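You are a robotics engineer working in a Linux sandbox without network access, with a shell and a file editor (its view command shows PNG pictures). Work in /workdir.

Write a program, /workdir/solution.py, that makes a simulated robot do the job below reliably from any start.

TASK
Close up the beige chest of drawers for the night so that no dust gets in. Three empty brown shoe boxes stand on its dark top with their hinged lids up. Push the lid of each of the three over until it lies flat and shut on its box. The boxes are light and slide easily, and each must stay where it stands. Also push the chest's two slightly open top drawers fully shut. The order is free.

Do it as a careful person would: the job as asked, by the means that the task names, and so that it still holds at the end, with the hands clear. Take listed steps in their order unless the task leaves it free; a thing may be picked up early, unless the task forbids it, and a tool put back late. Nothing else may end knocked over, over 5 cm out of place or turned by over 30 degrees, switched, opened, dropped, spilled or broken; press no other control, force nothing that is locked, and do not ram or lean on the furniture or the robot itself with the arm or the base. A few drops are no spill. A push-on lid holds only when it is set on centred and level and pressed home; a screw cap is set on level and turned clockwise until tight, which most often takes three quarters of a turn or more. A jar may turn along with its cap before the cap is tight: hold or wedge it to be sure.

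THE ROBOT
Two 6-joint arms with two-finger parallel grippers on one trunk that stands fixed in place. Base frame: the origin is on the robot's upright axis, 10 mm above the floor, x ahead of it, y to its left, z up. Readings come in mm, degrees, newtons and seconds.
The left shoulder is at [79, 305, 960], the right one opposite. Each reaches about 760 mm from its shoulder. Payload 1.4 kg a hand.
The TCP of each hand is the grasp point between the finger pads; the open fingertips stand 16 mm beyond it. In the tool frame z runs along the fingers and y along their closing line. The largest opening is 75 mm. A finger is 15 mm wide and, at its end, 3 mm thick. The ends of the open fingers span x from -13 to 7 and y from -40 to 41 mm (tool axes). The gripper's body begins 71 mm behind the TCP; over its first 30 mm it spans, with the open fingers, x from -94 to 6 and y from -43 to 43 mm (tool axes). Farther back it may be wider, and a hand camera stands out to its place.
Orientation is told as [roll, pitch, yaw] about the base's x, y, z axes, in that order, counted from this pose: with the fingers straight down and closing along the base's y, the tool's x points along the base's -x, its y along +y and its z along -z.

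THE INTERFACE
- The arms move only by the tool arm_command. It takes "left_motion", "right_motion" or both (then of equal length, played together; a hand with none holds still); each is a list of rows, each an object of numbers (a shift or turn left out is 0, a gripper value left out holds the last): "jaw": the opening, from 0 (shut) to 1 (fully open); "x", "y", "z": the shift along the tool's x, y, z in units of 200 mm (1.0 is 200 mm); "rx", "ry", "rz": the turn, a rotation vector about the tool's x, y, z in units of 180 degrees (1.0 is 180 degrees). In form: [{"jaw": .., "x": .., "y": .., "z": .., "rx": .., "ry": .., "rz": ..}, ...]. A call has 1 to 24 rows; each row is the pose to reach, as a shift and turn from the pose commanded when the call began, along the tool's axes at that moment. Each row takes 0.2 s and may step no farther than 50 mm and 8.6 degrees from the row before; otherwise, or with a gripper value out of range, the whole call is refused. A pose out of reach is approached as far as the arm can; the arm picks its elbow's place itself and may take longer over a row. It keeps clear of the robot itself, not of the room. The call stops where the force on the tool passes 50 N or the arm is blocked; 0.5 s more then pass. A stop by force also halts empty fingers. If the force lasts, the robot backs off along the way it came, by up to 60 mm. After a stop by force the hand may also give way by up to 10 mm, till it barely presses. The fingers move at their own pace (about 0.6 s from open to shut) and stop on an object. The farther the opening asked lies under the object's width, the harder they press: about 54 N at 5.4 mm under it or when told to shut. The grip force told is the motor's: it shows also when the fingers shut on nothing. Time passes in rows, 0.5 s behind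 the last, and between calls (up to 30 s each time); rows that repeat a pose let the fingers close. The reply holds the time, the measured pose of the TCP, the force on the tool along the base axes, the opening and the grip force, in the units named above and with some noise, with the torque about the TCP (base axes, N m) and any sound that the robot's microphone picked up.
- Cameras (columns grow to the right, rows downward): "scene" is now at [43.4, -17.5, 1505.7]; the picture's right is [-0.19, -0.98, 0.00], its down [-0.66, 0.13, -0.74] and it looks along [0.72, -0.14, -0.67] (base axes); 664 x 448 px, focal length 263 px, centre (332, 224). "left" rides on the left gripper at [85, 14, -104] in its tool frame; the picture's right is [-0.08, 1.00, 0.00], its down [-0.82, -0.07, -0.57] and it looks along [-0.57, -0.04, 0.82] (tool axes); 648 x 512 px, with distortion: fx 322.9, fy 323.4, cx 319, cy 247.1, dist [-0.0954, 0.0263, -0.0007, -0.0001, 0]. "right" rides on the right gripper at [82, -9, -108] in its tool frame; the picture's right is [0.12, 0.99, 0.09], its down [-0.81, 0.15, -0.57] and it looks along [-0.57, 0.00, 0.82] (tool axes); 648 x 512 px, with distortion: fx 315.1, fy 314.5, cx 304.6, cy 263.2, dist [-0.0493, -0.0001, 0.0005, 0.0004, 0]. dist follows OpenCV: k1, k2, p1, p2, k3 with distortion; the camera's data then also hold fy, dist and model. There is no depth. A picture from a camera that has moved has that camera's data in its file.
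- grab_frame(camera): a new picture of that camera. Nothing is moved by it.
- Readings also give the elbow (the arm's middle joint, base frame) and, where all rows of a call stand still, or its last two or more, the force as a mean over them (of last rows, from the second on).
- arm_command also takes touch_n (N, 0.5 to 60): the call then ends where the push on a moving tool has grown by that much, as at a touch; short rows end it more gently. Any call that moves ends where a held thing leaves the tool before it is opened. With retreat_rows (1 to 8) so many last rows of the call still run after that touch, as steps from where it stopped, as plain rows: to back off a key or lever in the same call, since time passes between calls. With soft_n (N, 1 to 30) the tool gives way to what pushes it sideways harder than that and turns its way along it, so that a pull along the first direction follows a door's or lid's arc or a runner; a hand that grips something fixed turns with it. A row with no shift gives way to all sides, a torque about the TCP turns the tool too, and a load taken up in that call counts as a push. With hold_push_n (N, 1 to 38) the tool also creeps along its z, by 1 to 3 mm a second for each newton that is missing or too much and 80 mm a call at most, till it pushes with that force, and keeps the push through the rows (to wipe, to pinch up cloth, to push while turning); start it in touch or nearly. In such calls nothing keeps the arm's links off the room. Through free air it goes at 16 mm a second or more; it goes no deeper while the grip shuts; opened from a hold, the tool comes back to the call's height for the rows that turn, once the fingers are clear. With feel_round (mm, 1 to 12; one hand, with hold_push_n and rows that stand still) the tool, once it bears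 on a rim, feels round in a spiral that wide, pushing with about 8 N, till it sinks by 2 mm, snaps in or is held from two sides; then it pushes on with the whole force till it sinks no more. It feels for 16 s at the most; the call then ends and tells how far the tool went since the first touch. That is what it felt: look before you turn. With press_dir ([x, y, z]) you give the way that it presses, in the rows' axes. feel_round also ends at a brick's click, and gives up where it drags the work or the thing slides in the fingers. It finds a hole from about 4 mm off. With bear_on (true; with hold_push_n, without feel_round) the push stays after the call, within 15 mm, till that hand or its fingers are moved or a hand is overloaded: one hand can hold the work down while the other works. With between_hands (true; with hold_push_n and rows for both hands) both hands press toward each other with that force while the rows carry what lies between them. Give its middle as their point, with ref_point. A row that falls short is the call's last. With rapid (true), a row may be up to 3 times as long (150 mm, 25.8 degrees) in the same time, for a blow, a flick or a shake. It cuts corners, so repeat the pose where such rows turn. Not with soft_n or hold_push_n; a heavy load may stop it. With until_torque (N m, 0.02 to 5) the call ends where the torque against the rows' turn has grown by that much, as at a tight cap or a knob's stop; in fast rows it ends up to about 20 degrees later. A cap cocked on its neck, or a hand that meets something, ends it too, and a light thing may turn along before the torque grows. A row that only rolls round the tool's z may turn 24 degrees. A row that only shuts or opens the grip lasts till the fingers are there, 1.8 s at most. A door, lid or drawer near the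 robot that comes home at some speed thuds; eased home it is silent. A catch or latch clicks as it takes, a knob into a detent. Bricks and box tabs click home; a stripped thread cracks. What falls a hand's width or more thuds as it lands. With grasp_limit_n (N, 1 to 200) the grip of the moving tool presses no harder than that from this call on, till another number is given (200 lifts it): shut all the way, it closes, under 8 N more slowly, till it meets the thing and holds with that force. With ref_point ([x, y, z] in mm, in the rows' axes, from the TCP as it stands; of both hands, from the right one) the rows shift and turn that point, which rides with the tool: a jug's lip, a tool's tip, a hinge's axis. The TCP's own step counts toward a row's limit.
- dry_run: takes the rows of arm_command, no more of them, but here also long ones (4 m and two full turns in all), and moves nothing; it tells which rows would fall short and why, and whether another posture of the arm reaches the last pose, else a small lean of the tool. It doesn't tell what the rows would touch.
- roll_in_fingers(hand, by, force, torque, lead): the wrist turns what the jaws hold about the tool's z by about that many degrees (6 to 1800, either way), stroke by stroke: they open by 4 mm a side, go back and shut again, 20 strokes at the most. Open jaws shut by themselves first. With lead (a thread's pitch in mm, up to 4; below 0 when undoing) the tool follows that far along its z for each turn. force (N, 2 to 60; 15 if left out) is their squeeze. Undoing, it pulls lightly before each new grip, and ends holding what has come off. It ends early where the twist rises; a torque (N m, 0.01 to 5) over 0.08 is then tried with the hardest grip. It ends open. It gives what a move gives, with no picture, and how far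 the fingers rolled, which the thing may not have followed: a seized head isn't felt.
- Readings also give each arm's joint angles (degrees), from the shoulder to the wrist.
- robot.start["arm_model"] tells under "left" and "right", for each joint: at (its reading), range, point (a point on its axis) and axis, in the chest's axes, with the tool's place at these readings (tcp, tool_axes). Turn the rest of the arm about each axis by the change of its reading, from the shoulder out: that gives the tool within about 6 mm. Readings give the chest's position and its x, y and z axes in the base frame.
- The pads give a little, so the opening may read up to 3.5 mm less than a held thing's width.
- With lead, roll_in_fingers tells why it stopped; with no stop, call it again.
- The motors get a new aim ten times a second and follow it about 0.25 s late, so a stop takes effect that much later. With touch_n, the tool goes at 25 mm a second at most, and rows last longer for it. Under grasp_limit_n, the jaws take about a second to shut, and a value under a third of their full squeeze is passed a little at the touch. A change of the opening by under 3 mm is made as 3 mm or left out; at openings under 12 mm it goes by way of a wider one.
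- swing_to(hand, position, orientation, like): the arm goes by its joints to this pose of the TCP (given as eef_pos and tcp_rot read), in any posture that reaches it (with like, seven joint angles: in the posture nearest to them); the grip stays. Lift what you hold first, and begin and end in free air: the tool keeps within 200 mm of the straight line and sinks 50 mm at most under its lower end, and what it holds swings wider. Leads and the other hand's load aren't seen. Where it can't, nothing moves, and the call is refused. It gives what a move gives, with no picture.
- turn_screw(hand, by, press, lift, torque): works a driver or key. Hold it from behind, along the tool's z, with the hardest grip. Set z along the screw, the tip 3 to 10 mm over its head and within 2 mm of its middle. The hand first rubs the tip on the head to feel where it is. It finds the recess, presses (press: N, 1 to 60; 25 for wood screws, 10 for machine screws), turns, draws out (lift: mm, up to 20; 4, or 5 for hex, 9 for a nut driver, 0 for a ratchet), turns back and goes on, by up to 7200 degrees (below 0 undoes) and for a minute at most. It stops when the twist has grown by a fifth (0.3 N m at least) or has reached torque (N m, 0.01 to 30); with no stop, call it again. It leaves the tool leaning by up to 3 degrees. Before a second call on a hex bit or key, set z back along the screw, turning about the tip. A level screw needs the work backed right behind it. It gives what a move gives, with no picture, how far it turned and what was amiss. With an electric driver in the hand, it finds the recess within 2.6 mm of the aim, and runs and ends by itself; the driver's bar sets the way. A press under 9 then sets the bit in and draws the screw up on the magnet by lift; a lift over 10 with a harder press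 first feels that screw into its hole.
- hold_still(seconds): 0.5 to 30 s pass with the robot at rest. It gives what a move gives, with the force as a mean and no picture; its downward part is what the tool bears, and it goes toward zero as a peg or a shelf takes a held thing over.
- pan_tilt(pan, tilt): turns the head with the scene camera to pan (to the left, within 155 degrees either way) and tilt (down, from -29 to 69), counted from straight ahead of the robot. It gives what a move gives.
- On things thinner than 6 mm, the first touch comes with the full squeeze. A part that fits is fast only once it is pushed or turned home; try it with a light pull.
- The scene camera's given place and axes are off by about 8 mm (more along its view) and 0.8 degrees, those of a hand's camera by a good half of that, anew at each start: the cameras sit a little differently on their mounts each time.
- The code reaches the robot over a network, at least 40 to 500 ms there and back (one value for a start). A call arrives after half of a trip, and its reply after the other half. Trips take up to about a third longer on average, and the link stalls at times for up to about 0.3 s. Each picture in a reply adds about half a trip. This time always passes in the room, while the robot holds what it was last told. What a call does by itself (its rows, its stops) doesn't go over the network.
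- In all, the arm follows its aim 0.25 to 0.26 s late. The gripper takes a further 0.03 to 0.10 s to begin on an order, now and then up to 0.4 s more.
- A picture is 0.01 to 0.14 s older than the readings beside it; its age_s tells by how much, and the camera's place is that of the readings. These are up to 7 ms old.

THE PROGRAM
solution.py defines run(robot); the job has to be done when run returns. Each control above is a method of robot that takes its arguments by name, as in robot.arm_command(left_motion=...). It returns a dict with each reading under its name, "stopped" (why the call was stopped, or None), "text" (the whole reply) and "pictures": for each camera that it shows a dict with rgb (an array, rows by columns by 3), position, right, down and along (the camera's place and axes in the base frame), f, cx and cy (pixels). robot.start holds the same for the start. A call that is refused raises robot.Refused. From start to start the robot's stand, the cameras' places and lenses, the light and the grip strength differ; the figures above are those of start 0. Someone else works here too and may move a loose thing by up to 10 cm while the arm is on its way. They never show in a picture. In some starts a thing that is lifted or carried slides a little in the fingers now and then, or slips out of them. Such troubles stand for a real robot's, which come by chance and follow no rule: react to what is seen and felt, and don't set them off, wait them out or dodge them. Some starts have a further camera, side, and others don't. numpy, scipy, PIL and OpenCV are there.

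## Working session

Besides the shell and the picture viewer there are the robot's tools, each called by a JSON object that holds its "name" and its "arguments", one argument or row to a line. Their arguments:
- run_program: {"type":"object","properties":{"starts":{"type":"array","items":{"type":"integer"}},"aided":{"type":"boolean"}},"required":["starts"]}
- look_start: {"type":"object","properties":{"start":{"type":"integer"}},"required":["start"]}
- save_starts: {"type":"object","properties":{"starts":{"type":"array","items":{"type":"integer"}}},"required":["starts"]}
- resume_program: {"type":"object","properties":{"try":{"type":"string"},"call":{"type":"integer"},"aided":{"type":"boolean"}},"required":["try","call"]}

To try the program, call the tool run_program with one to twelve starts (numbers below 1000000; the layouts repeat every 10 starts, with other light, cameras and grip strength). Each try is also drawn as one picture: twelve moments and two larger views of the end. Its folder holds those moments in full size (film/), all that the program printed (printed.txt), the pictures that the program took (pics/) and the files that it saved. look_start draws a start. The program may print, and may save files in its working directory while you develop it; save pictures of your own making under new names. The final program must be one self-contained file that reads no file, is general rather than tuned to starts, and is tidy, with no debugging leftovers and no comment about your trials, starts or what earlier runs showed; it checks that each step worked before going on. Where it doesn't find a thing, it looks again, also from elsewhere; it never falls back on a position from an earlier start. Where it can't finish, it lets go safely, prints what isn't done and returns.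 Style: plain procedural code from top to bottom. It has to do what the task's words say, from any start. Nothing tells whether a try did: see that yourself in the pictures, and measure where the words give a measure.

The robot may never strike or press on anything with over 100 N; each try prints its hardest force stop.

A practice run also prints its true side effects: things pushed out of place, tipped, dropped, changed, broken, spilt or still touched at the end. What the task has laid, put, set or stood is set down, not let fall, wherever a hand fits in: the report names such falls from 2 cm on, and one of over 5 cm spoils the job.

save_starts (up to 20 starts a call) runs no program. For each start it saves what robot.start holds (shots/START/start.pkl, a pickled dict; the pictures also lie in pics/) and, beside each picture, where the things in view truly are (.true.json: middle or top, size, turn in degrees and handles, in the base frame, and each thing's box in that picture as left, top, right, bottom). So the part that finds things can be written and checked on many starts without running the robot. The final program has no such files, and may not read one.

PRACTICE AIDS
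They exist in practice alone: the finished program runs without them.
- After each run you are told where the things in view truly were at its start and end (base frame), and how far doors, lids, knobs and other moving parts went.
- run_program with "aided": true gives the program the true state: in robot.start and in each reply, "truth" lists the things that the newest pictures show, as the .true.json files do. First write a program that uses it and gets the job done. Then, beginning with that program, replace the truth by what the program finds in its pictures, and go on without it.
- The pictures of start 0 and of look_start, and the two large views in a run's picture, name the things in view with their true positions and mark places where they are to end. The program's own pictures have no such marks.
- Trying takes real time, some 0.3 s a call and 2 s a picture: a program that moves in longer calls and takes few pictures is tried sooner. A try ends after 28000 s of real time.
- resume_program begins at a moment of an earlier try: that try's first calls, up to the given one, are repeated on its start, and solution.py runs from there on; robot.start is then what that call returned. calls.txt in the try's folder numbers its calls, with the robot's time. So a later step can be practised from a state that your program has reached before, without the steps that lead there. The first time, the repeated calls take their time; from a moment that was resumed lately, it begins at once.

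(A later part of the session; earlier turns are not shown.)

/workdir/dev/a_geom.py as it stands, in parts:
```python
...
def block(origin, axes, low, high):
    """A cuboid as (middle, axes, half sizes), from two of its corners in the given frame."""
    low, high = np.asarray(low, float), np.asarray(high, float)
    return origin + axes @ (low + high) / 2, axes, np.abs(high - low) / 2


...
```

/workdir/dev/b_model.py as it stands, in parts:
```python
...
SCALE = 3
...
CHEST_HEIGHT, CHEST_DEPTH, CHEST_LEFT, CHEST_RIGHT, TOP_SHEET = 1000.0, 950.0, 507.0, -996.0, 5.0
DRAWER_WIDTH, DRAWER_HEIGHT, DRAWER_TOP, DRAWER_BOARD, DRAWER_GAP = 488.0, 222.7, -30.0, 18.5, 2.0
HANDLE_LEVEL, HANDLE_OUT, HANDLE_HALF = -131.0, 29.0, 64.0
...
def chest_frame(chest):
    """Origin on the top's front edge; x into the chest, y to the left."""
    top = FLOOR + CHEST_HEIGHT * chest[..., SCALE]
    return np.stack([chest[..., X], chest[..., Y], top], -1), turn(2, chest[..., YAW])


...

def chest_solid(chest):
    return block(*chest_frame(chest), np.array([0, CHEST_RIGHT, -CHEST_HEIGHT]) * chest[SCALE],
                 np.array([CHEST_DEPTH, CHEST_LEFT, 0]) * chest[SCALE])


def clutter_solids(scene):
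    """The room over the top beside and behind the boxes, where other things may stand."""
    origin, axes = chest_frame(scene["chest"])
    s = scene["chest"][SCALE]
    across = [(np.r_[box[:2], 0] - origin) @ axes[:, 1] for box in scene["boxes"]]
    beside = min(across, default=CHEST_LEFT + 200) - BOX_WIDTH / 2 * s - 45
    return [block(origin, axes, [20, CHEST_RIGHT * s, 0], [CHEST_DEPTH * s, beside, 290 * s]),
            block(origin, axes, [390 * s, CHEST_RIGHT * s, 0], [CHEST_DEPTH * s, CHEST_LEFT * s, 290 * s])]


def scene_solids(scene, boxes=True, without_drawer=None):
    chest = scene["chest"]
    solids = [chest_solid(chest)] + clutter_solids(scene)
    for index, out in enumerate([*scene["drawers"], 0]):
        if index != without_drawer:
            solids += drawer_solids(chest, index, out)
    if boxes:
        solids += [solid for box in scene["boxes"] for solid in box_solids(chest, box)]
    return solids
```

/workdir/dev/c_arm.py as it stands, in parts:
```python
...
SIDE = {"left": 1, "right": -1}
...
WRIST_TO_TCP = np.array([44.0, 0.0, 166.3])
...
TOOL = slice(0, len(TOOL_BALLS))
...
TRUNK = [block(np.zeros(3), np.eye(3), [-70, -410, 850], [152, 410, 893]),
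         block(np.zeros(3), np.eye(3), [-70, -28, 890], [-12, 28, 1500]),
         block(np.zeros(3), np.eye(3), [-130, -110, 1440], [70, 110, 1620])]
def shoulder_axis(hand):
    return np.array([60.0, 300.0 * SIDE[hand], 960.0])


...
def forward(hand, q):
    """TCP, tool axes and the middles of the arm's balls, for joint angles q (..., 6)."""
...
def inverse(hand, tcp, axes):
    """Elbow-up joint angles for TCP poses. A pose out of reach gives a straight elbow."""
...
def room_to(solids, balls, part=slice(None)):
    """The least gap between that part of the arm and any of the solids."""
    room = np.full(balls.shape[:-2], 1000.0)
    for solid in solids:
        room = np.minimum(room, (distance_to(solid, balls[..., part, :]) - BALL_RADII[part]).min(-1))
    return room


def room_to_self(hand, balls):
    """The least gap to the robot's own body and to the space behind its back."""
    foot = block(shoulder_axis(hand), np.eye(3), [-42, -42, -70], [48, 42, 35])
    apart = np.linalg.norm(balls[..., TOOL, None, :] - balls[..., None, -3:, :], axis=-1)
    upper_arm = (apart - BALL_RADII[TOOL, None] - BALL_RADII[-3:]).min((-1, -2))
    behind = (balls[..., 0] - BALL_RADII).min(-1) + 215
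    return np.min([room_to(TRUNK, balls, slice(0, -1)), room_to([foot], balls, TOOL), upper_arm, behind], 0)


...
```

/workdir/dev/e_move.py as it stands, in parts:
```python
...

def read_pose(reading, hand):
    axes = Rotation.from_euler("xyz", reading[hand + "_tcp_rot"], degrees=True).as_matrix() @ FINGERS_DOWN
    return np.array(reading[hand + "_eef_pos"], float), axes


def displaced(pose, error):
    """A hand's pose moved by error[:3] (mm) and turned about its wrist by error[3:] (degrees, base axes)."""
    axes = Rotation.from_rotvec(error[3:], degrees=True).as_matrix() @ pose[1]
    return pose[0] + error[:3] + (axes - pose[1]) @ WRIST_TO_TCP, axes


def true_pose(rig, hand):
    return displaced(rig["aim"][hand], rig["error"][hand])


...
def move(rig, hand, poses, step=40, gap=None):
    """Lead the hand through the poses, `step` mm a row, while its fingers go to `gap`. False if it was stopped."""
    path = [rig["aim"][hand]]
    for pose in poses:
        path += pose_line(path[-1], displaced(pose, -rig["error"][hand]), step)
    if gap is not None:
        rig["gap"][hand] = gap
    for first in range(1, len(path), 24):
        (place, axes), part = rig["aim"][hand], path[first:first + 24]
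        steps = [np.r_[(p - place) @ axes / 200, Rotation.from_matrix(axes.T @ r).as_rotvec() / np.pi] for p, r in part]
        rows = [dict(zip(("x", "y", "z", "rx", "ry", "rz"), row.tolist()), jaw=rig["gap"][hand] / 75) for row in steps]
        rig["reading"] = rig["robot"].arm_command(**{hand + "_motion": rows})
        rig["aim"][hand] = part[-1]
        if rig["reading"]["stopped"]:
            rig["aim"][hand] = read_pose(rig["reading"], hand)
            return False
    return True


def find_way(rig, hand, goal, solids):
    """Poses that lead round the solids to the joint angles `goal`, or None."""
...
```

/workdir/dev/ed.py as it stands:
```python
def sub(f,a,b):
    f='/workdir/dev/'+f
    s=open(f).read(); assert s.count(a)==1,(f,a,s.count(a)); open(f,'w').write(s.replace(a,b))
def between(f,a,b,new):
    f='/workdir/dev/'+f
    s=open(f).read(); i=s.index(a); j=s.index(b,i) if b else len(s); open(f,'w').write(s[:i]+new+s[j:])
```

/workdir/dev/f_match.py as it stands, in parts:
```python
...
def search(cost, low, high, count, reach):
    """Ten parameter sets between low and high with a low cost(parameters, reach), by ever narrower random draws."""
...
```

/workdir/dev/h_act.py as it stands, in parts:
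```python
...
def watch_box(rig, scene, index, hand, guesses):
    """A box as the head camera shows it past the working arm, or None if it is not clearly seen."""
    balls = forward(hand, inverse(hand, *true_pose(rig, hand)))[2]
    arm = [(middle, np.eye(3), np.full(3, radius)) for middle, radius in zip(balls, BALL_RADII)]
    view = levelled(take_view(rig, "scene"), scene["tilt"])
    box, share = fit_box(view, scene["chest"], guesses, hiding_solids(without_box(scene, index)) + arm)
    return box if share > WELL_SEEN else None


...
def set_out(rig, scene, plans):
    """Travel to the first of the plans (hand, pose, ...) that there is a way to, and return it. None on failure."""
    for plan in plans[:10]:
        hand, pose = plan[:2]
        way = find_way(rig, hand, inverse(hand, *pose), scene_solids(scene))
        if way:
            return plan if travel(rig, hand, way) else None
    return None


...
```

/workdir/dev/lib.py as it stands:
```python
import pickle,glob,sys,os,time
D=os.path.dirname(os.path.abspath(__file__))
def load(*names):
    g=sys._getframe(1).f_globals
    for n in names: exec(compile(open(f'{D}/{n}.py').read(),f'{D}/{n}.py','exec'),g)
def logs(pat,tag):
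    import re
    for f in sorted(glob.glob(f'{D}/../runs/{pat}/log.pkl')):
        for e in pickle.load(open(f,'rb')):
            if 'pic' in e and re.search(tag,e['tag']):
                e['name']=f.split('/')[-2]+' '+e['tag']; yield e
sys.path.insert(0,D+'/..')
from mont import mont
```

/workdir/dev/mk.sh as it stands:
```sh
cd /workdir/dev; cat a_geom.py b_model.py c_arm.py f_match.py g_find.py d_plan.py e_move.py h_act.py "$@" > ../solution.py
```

View /workdir/runs/024_start25/film.png

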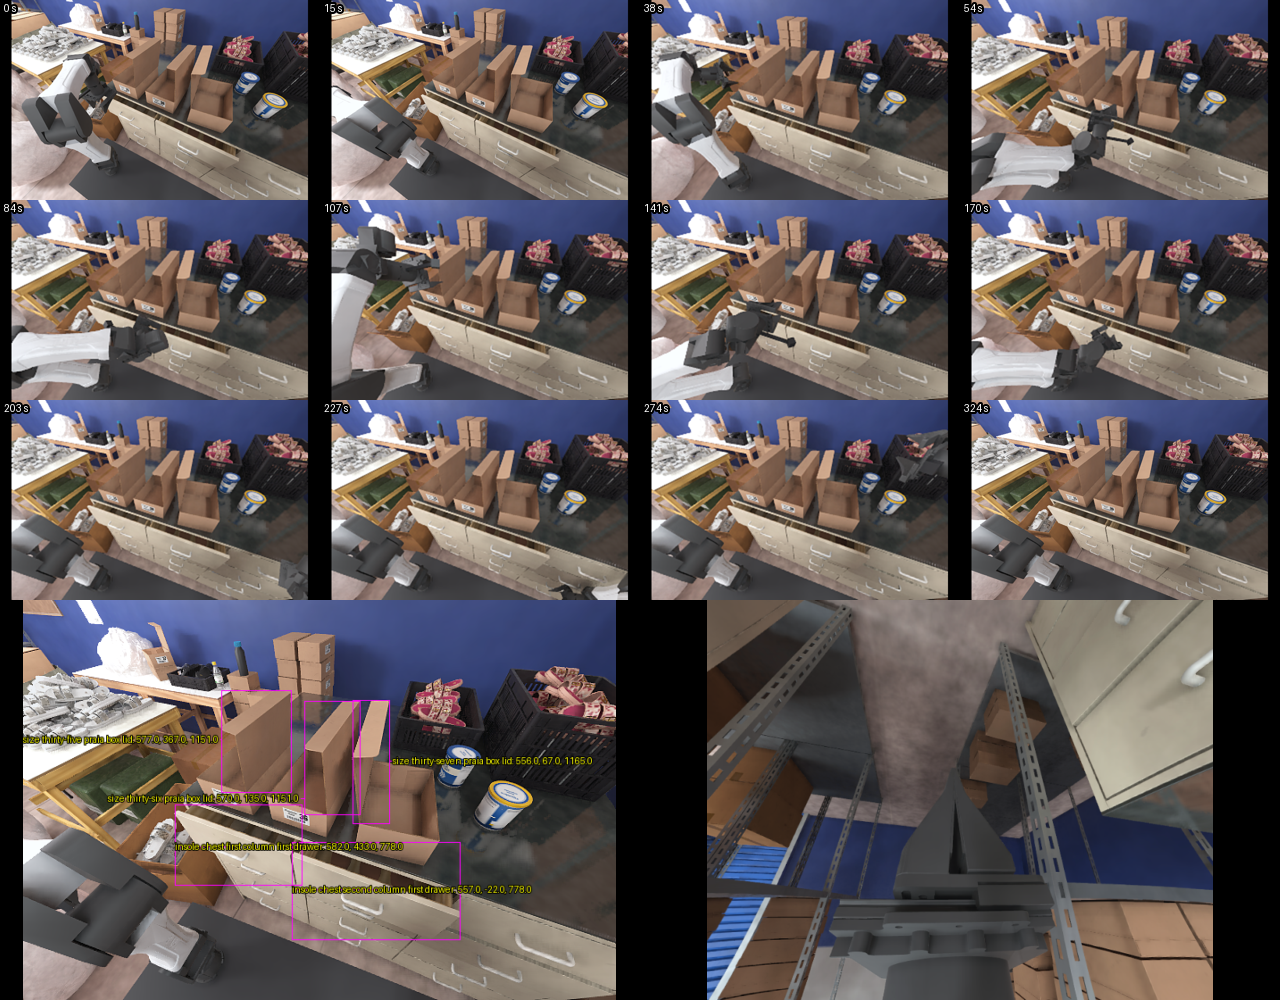

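```bash
cd /workdir/dev; sh mk.sh; cat > t_cal.py <<'E'
from lib import *
from scipy.optimize import least_squares
load('a_geom','b_model','c_arm','e_move')
np.set_printoptions(precision=0,suppress=True,linewidth=200)
rv=lambda a,b:Rotation.from_matrix(a@b.T).as_rotvec(degrees=True)
for f in sorted(glob.glob('../runs/024_*/cal.pkl')):
    L=pickle.load(open(f,'rb'))
    for h in SIDE:
        S=[(r,t) for a,r,t in L if a==h];print(f,h)
        for r,t in S: print('  ',inverse(h,*r),r[0],'d',t[0]-r[0],'wrist',t[0]-r[0]-(t[1]-r[1])@WRIST_TO_TCP,rv(t[1],r[1]).round(1).tolist())
        M={'zero':(1,lambda p,r:r),'shift':(3,lambda p,r:(r[0]+p,r[1])),'twist':(6,lambda p,r:displaced(r,p)),'joints':(6,lambda p,r:forward(h,inverse(h,*r)+p)[:2]),
           'j+s':(9,lambda p,r:(lambda x:(x[0]+p[6:],x[1]))(forward(h,inverse(h,*r)+p[:6])))}
        for n,(k,m) in M.items():
            def res(p): return np.array([np.r_[x[0]-t[0],4*rv(x[1],t[1])] for r,t in S for x in [m(p,r)]]).ravel()
            o=least_squares(res,np.zeros(k),loss='soft_l1',f_scale=5);e=np.linalg.norm(o.fun.reshape(-1,6)[:,:3],axis=1)
            print(n,o.x.round(1).tolist(),'median',np.median(e).round(),'max',e.max().round())
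E
python t_cal.py
```

```text
../runs/024_start25/cal.pkl left
   [-14. -43. 134.  24. -16.  11.] [ 324.  196. 1071.] d [-11.  10.  17.] wrist [-18.  12.   8.] [-2.3, -3.1, 1.0]
   [ 48.  16.  66.  74. -65. 106.] [ 433.  518. 1148.] d [-13.  17.  11.] wrist [-16.  13.   8.] [1.3, -1.4, 0.6]
   [-66.  -6. 162. -73.  67. -56.] [ 318.   63. 1017.] d [-21.  19.  14.] wrist [-22.  19.   7.] [-4.0, -1.4, 0.4]
   [ 63. -28. 160. -69. -77.   2.] [ 312.  444. 1087.] d [-10.   8.  17.] wrist [-10.  10.  13.] [1.1, -1.3, -0.8]
   [-81.  -9. 125.  61.  72.  57.] [ 260.  123. 1078.] d [-15.   1.  -1.] wrist [-16.   3.  -1.] [-4.4, -1.4, -0.3]
   [  15.  -17.   78.   71.  -15. -101.] [ 374.  299. 1239.] d [-15.  18.   9.] wrist [-21.  14.   2.] [0.2, -3.1, 1.5]
   [ 59. -27. 132.  78. -75.  91.] [ 263.  350. 1031.] d [-6. 16.  4.] wrist [-7. 14.  6.] [1.8, -0.4, -0.4]
   [  69.  -55.  151.   31.  -70. -104.] [ 267.  361. 1097.] d [-16.  18.   2.] wrist [-16.  15.  -0.] [2.9, -1.6, 0.8]
   [-70. -49. 132.  29.  77. -95.] [ 272.  164. 1170.] d [-18.  17.  17.] wrist [-19.  19.   8.] [-4.9, -2.3, -0.0]
   [ -47.   -6.  105.   69.   46. -105.] [ 330.  143. 1031.] d [-16.   8.   6.] wrist [-25.  14.   1.] [-2.9, -3.6, 0.4]
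   [ 32. -63. 164.   1. -70.  48.] [ 297.  277. 1027.] d [-17.   9.  19.] wrist [-20.   8.  13.] [0.5, -2.7, 0.2]
   [-57. -38. 161. -10.  46.  27.] [305. 172. 985.] d [-15.   5.  14.] wrist [-18.  10.   9.] [-4.2, -2.2, 0.3]
zero [0.0] median 23.0 max 32.0
shift [-14.7, 12.7, 11.5] median 8.0 max 17.0
twist [-16.9, 13.5, 5.7, -1.4, -2.0, 0.3] median 8.0 max 17.0
joints [0.6, -3.1, 0.5, -0.9, 0.4, -1.1] median 19.0 max 25.0
j+s [-0.6, -0.6, -0.3, -2.6, 0.7, -1.4, -16.7, 14.3, 1.4] median 7.0 max 11.0
../runs/024_start25/cal.pkl right
   [ 55. -35. 125.  24. -28.  13.] [ 289.  -94. 1107.] d [-22.  17.  29.] wrist [-28.  15.  18.] [1.5, -3.9, -0.0]
   [ 12. -17. 162. -61.  78.  62.] [ 225.  -91. 1033.] d [-25.  14.  14.] wrist [-29.  13.  18.] [0.5, -8.8, -0.4]
   [ 78.   9. 153. -71. -55.  95.] [ 251.   67. 1006.] d [-26.  11.  17.] wrist [-27.  13.   8.] [1.7, -2.6, -0.9]
   [ 113.  -54.  148.  -33.  -77. -105.] [ 175. -133. 1203.] d [-18.   3.  10.] wrist [-19.   4.  11.] [2.3, 1.1, -0.5]
   [  2.   9.  60.  33.  47. -95.] [ 538. -190. 1325.] d [-24.  14.  34.] wrist [-26.  15.  18.] [-1.9, -7.8, -0.2]
   [-21. -37. 133.  51.  69.  95.] [ 277. -201. 1130.] d [-28.   8.   2.] wrist [-29.   8.   3.] [-4.0, -7.8, 0.5]
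   [125. -38. 130.  63. -77.  86.] [  91.  -76. 1077.] d [-23.  17.   6.] wrist [-20.  12.   3.] [1.6, -0.1, 1.8]
   [61. -6. 63. 77. -2. 55.] [ 190.   -6. 1221.] d [-20.  25.  17.] wrist [-26.  17.   9.] [3.1, -4.1, 2.0]
zero [0.0] median 32.0 max 44.0
shift [-23.3, 13.6, 15.0] median 13.0 max 19.0
twist [-26.3, 12.6, 8.1, 1.4, -3.6, 0.1] median 12.0 max 16.0
joints [3.3, -0.7, -0.8, -3.9, -1.5, -3.0] median 18.0 max 27.0
j+s [0.2, -1.0, 0.6, -4.8, -0.5, -3.4, -24.6, 13.2, 4.7] median 6.0 max 9.0
../runs/024_start2909/cal.pkl left
   [-14. -44. 135.  24. -16.  11.] [ 324.  197. 1068.] d [-34.  11.  14.] wrist [-42.  10.   6.] [-1.5, -3.2, 1.8]
   [-79.  32.  43.  76.  65. -59.] [ 276. -113. 1140.] d [-41. -12.   8.] wrist [-43.  -8.   5.] [-3.9, -1.3, 1.3]
   [-83.  19. 130. -78.  75.  91.] [ 273.  -31. 1055.] d [-39.  21.   5.] wrist [-39.  18.   6.] [-4.1, -0.0, 0.9]
   [-112.  -31.  116.   77.   45. -101.] [  67.   83. 1058.] d [-46.  -8.  20.] wrist [-45.  -0.  15.] [-3.6, 1.1, 1.0]
   [ 42.  -2.  73.  60. -74. 105.] [ 420.  428. 1261.] d [-33.  26.  14.] wrist [-37.  21.   9.] [1.7, -2.7, 1.2]
   [ 48.  -8. 148. -76. -73.  68.] [ 397.  456. 1129.] d [-37.  18.  19.] wrist [-36.  19.  14.] [1.3, -2.0, 0.1]
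   [-95. -55. 163. -28.  70.   6.] [ 200.   99. 1073.] d [-38.   9.   5.] wrist [-39.   7.   4.] [-4.1, 1.4, 1.6]
   [  -4.  -15.   72.   60.  -53. -100.] [ 298.  124. 1346.] d [-40.   4.  27.] wrist [-46.   3.  23.] [-0.2, -3.0, 1.8]
   [-46. -18.  75.  72.  44.  41.] [ 316.  229. 1259.] d [-36.  10.  21.] wrist [-39.  12.  17.] [-3.2, -3.0, 1.1]
   [-77.   4. 115.  -8.  64. -93.] [ 293. -112. 1095.] d [-41.  -9.  20.] wrist [-43. -10.  14.] [-3.6, -0.7, 1.0]
   [ 45. -22. 128.  56. -72. -24.] [ 295.  301. 1080.] d [-39.   9.  13.] wrist [-41.   6.  18.] [2.8, -1.1, 0.4]
   [ 32. -63. 164.   1. -71.  48.] [ 296.  277. 1028.] d [-31.  19.   9.] wrist [-35.  14.   2.] [1.2, -3.3, 1.3]
zero [0.0] median 44.0 max 51.0
shift [-37.8, 9.7, 14.7] median 13.0 max 22.0
twist [-39.9, 9.3, 8.9, -2.3, -1.4, 1.2] median 12.0 max 21.0
joints [-0.1, -2.5, -0.2, -0.8, 1.1, -0.9] median 39.0 max 50.0
j+s [0.1, 0.8, -0.8, -3.5, 1.1, -0.9, -42.7, 9.8, 7.7] median 11.0 max 15.0
../runs/024_start2909/cal.pkl right
   [ 35. -47. 123.  36. -13.   6.] [ 286. -183. 1129.] d [-5.  1. -5.] wrist [ 1. -0.  2.] [-0.0, 3.1, 0.5]
   [-17.  -7.  53.  69.  73. 105.] [ 306. -194. 1409.] d [ 5. -5.  4.] wrist [ 6. -5.  1.] [2.7, 4.0, 0.6]
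   [ -42.  -40.  164.  -36.   76. -102.] [ 341. -351. 1087.] d [-0.  2. -6.] wrist [-0.  0.  0.] [4.0, 3.5, 0.6]
   [ 66.   8. 150. -75. -37. -84.] [ 341.   -7. 1034.] d [ -1.   6. -11.] wrist [-1.  5. -5.] [-2.3, 1.8, 0.5]
   [125. -38. 130.  64. -78.  86.] [  91.  -78. 1082.] d [-4.  4.  3.] wrist [-5.  7.  6.] [-2.0, -0.8, -0.1]
   [-22. -39. 111.  69.  72. -70.] [ 262. -224. 1163.] d [-12.   6.   6.] wrist [-5.  1.  7.] [2.5, 4.1, 0.5]
   [  8.  -4.  43.  73.  36. -94.] [ 376. -191. 1367.] d [-8.  5. -8.] wrist [-3.  4.  2.] [0.8, 4.4, -0.0]
   [  75.  -14.   79.   65.  -77. -102.] [ 282. -141. 1335.] d [-0. -1. -4.] wrist [-1. -5. -4.] [-1.5, 0.4, 1.1]
   [61. -5. 62. 78. -1. 53.] [ 189.   -4. 1223.] d [-7. -4. -3.] wrist [-1.  2.  2.] [-2.3, 2.6, -0.1]
   [ 85. -32. 146. -40. -75.  82.] [ 235.  -34. 1176.] d [1. 1. 2.] wrist [ 3. -3.  4.] [-2.0, -0.3, 1.4]
zero [0.0] median 7.0 max 14.0
shift [-2.9, 1.6, -2.4] median 7.0 max 12.0
twist [-0.3, 0.5, 3.6, -0.1, 2.7, 0.5] median 6.0 max 10.0
joints [0.2, 0.9, -1.6, 3.9, 0.7, 1.5] median 5.0 max 10.0
j+s [0.0, 0.8, -0.7, 3.2, 0.8, 1.5, -1.5, -0.1, 5.1] median 5.0 max 8.0
```

```bash
cd /workdir; python - <<'E'
import json,glob,collections
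c=collections.defaultdict(list)
for f in glob.glob('shots/*/pics/*.true.json')+glob.glob('shots/*/*.true.json'):
    t=json.load(open(f));t=t['things'] if isinstance(t,dict) else t
    for x in t: c[x['name']].append((f,x))
for k,v in c.items():
    w=[x for f,x in v if '/25/' in f] 
    print(k,len(v),(w or [v[0][1]])[0].get('centre'),bool(w))
E
ls runs/024_start25 runs/024_start25/pics | tr '\n' ' ' | cut -c1-600; grep -rl "d33" runs/*/ shots 2>/dev/null | head
```

```text
size thirty-five praia box lid 225 [577.0, 367.0, 1151.0] True
size thirty-seven praia box lid 225 [556.0, 67.0, 1165.0] True
size thirty-six praia box lid 225 [570.0, 135.0, 1151.0] True
insole chest second column first drawer 225 [557.0, -22.0, 778.0] True
insole chest first column first drawer 225 [582.0, 433.0, 778.0] True
shoe box 509 [582.0, 470.0, 988.0] True
insole chest third column first drawer 139 [587.0, -480.0, 778.0] True
insole 701 [562.0, 434.0, 727.0] True
kitchen roll 22 [637.0, -393.0, 1068.0] False
water bottle 42 [669.0, -498.0, 1056.0] False
lid 93 [655.0, -334.0, 1053.0] True
soda crystals tub 65 [655.0, -334.0, 996.0] True
runs/024_start25: cal.pkl calls.txt film film.png pics printed.txt solution.py  runs/024_start25/pics: 000_left.json 000_left.png 000_right.json 000_right.png 000_scene.json 000_scene.png 000_side.json 000_side.png 009_scene.json 009_scene.png 011_scene.json 011_scene.png 015_left.json 015_left.png 019_left.json 019_left.png 026_left.json 026_left.png 031_left.json 031_left.png 038_left.json 038_left.png 045_left.json 045_left.png 051_left.json 051_left.png 056_left.json 056_left.png 061_left.json 061_left.png 065_left.json 065_left.png 070_left.json 070_left.png 074_left.json 074_left.png 084
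runs/004_start8/film/10_8s.png
runs/004_start8/film/09_8s.png
runs/004_start8/film/11_8s.png
runs/007_start8/pics/077_scene.png
runs/007_start8/log.pkl
runs/008_start2/film/11_137s.png
runs/008_start2/log.pkl
runs/009_start2/pics/088_left.png
runs/009_start2/pics/071_left.png
runs/009_start2/log.pkl
```

```bash
cd /workdir; cat runs/024_start25/pics/000_side.json; ls runs/024_start25/film; python - <<'E'
import cv2,numpy as np,glob
fs=sorted(glob.glob('runs/024_start25/film/*.png'))
ims=[cv2.imread(f) for f in ['runs/024_start25/pics/000_side.png',fs[1],fs[11]]]
ims.append(np.clip(cv2.absdiff(cv2.blur(ims[1],(3,3)),cv2.blur(ims[2],(3,3))).astype(int)*4,0,255).astype(np.uint8))
ims=[cv2.resize(i,(900,600)) for i in ims]
cv2.imwrite('v/a.png',np.vstack([np.hstack(ims[:2]),np.hstack(ims[2:])]))
E
```

```text
{"position": [508.2, -68.0, 2142.1], "right": [0.9232, 0.3842, 0.0], "down": [0.3762, -0.904, -0.2033], "along": [-0.0781, 0.1877, -0.9791], "f": 448.2, "cx": 324.6, "cy": 180.5, "fy": 448.9, "dist": [0.0882, -0.0238, -0.0017, -0.0003, 0], "model": "radial", "age_s": 0.048}00_0s.png
01_15s.png
02_38s.png
03_54s.png
04_84s.png
05_107s.png
06_141s.png
07_170s.png
08_203s.png
09_227s.png
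10_274s.png
11_324s.png
```

View /workdir/v/a.png

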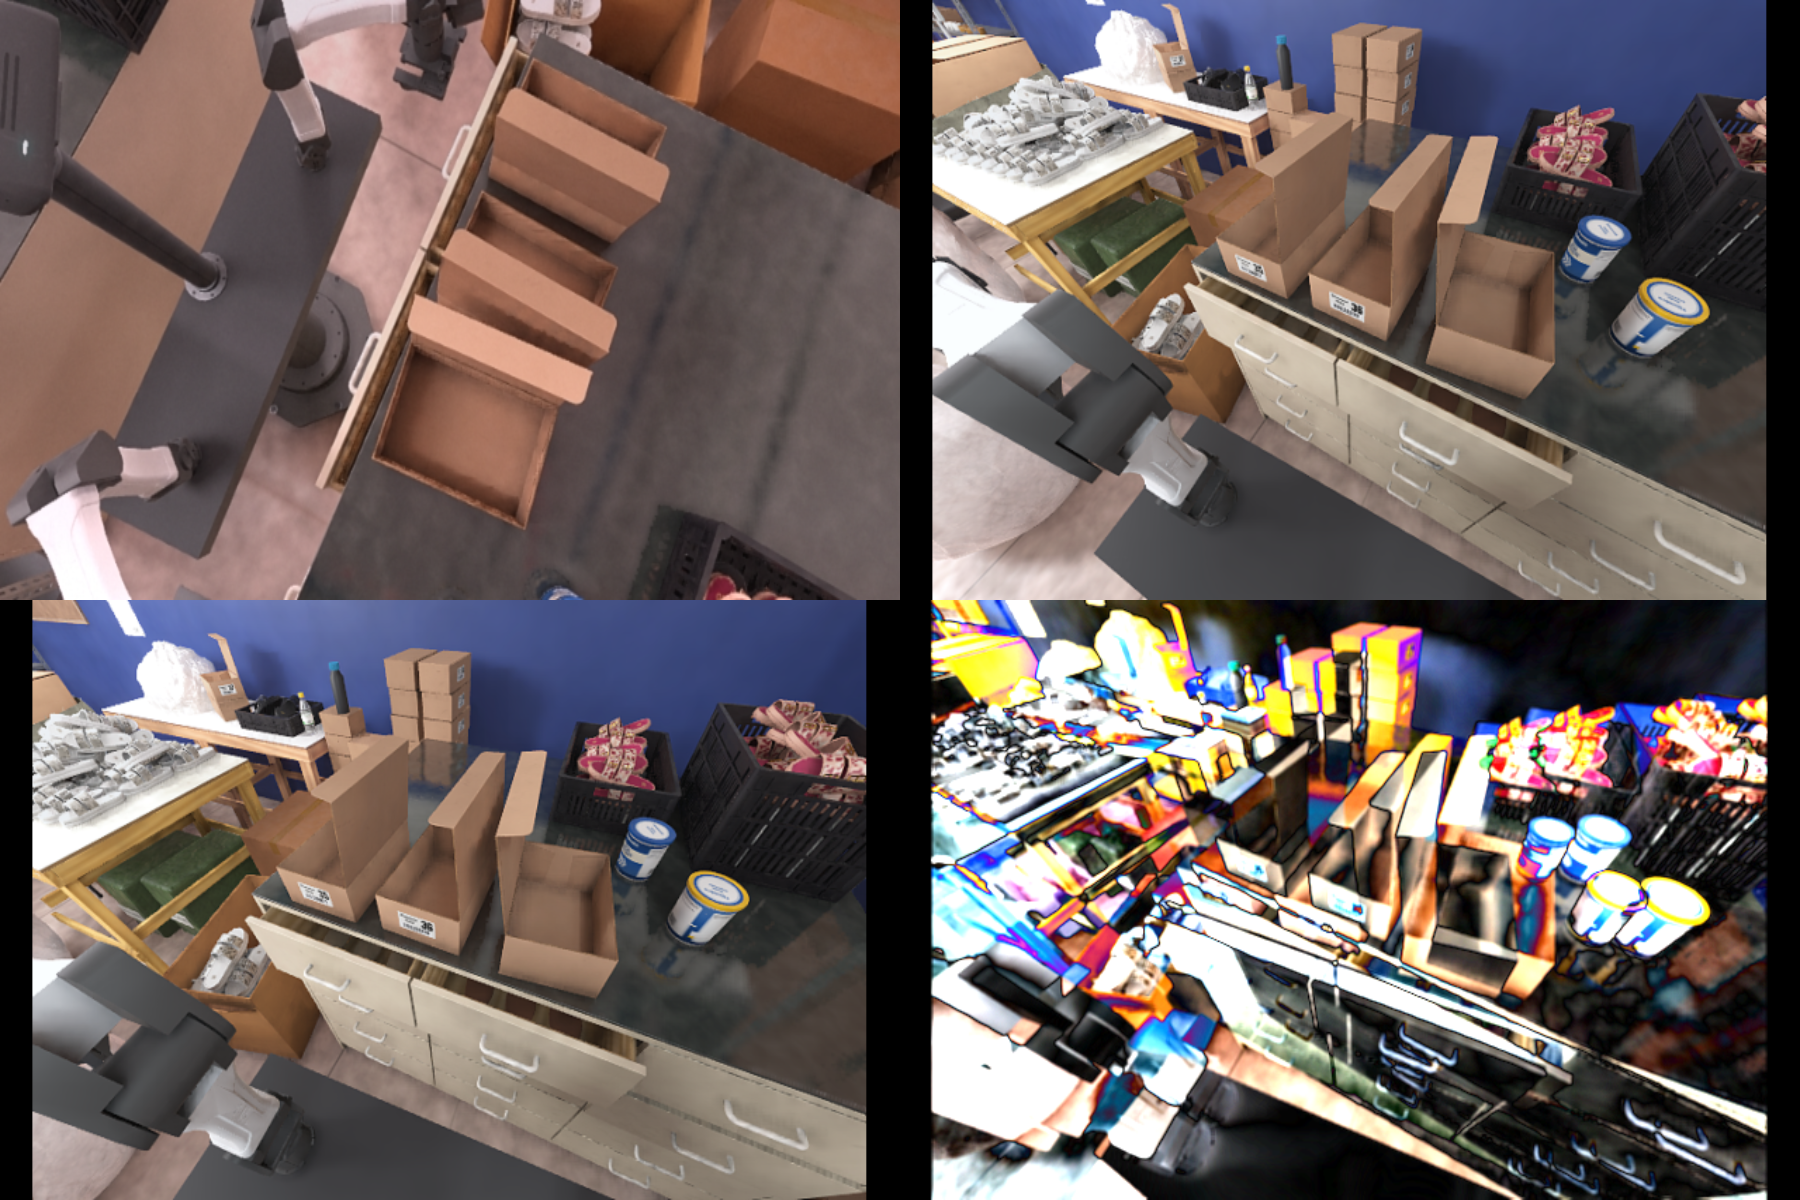

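```bash
cd /workdir; python - <<'E'
import cv2,numpy as np,glob
fs=sorted(glob.glob('runs/024_start25/film/*.png'))
a,b=cv2.imread(fs[2]),cv2.imread(fs[11]);print(a.shape)
d=np.clip(cv2.absdiff(cv2.blur(a,(3,3)),cv2.blur(b,(3,3))).astype(int)*6,0,255).astype(np.uint8)
h=a.shape[0]
ims=[cv2.resize(i[h//2:,a.shape[1]//4:],(1000,440),interpolation=cv2.INTER_CUBIC) for i in(a,b,d)]
cv2.imwrite('v/a.png',np.vstack(ims))
E
```

```text
(400, 640, 3)
```

View /workdir/v/a.png

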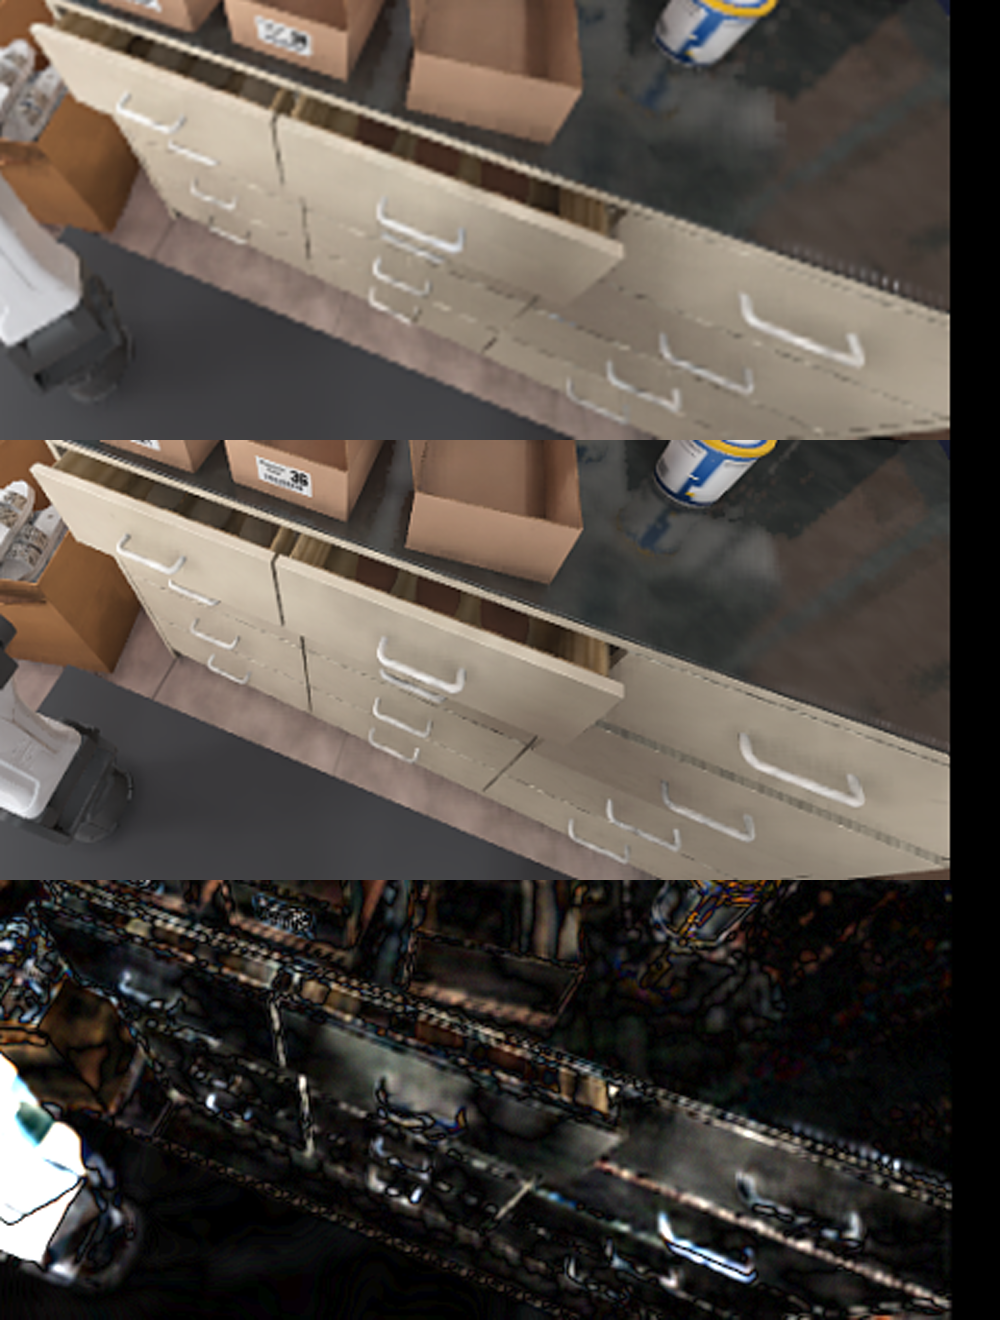

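```bash
cd /workdir/dev; mkdir -p old2; cp *.py old2/; python - <<'E'
import re
from ed import *
for f in ('c_arm.py','d_plan.py','e_move.py','h_act.py'):
    s=open(f).read()
    s=re.sub(r'rig\["(aim|gap|error)"\]\[hand\]',r'arm["\1"]',s)
    s=s.replace('true_pose(rig, hand','true_pose(arm').replace('find_way(rig, hand','find_way(arm')
    s=s.replace('SIDE[hand]','arm["side"]').replace('{hand + "_motion"','{arm["name"] + "_motion"')
    s=re.sub(r'(?<=[(])hand(?=[,)])','arm',s)
    s=re.sub(r'(?<=, )hand(?=[,)])','arm',s)
    s=re.sub(r'^(\s+)hand,',r'\1arm,',s,flags=re.M)
    s=s.replace('read_pose(rig["reading"], arm)','read_pose(rig["reading"], arm["name"])').replace('def read_pose(reading, arm)','def read_pose(reading, hand)')
    open(f,'w').write(s)

sub('c_arm.py','''the arms

SIDE = {"left": 1, "right": -1}
''','''the arms
#
# An arm is a dict: its "name", its "side" (1 left, -1 right), the hand's pose last commanded ("aim"), the fingers'
# opening ("gap") and how far the hand was seen to lie from its command ("error"): a shift of the whole arm and a
# turn about the wrist, both in the base axes.

''')
sub('c_arm.py','''300.0 * arm["side"], 960.0])''','''300.0 * arm["side"], 960.0]) + arm["error"][:3]''')
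sub('c_arm.py','''    return np.min([room_to(TRUNK, balls, slice(0, -1)), room_to([foot], balls, TOOL), upper_arm, behind], 0)''',
'''    trunk = room_to(TRUNK, balls - arm["error"][:3], slice(0, -1))
    return np.min([trunk, room_to([foot], balls, TOOL), upper_arm, behind], 0)''')

between('b_model.py','def chest_solid','def clutter_solids','''def chest_solids(chest):
    """The carcass, and the room taken by the handles of the lower drawers."""
    corners = np.array([[[0, CHEST_RIGHT, -CHEST_HEIGHT], [CHEST_DEPTH, CHEST_LEFT, 0]],
                        [[-HANDLE_OUT, CHEST_RIGHT, -CHEST_HEIGHT], [0, CHEST_LEFT, HANDLE_LEVEL - DRAWER_HEIGHT]]])
    return [block(*chest_frame(chest), *pair) for pair in corners * chest[SCALE]]


''')
sub('b_model.py','[chest_solid(chest)] +','chest_solids(chest) +')
E
cat ed.py; grep -n "chest_solid\|def clutter" *.py | grep -v '^[txv]'; grep -n '\bhand\b' c_arm.py d_plan.py e_move.py h_act.py | grep -v '"""\|#' ; grep -n SIDE [a-h]_*.py | grep -v old; grep -h ' mv ' ../runs/01[34]*/trace.txt | python -c "
import sys,re,numpy as np
L=[np.linalg.norm(np.array(re.search(r'lag \[(.*?)\]',l)[1].split(),float)) for l in sys.stdin if float(re.search(r'gap (\S+)',l)[1])>30]
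print(np.percentile(L,[50,90,99,100]))"
```

```text
def sub(f,a,b):
    f='/workdir/dev/'+f
    s=open(f).read(); assert s.count(a)==1,(f,a,s.count(a)); open(f,'w').write(s.replace(a,b))
def between(f,a,b,new):
    f='/workdir/dev/'+f
    s=open(f).read(); i=s.index(a); j=s.index(b,i) if b else len(s); open(f,'w').write(s[:i]+new+s[j:])
b_model.py:69:def chest_solids(chest):
b_model.py:76:def clutter_solids(scene):
b_model.py:88:    solids = chest_solids(chest) + clutter_solids(scene)
b_model_old.py:56:def chest_solid(chest):
b_model_old.py:61:def clutter_solids(scene):
b_model_old.py:73:    solids = [chest_solid(chest)] + clutter_solids(scene)
d_plan.py:15:    The fingers point towards the hinge by `slant`, and the hand is rolled ahead of the lid by `lead`.
d_plan.py:38:    for hand, slant in itertools.product(SIDE, (0, 10, -10, -20)):
e_move.py:6:def read_pose(reading, hand):
e_move.py:7:    axes = Rotation.from_euler("xyz", reading[hand + "_tcp_rot"], degrees=True).as_matrix() @ FINGERS_DOWN
e_move.py:8:    return np.array(reading[hand + "_eef_pos"], float), axes
e_move.py:69:    for hand in SIDE:
e_move.py:81:            rig["reading"] = rig["robot"].swing_to(hand=hand, position=place.tolist(), orientation=angles.tolist())
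h_act.py:108:    for hand, (penalty, stations) in itertools.product(SIDE, choices):
h_act.py:149:    by rolling the hand more or less far ahead.
h_act.py:197:    rig = {"robot": robot, "reading": robot.start, "aim": {hand: read_pose(robot.start, arm) for hand in SIDE},
h_act.py:198:           "gap": dict.fromkeys(SIDE, 0.0), "error": {hand: np.zeros(6) for hand in SIDE}}
d_plan.py:38:    for hand, slant in itertools.product(SIDE, (0, 10, -10, -20)):
e_move.py:69:    for hand in SIDE:
h_act.py:108:    for hand, (penalty, stations) in itertools.product(SIDE, choices):
h_act.py:197:    rig = {"robot": robot, "reading": robot.start, "aim": {hand: read_pose(robot.start, arm) for hand in SIDE},
h_act.py:198:           "gap": dict.fromkeys(SIDE, 0.0), "error": {hand: np.zeros(6) for hand in SIDE}}
[3.591657   5.69016168 7.60842859 9.64365076]
```

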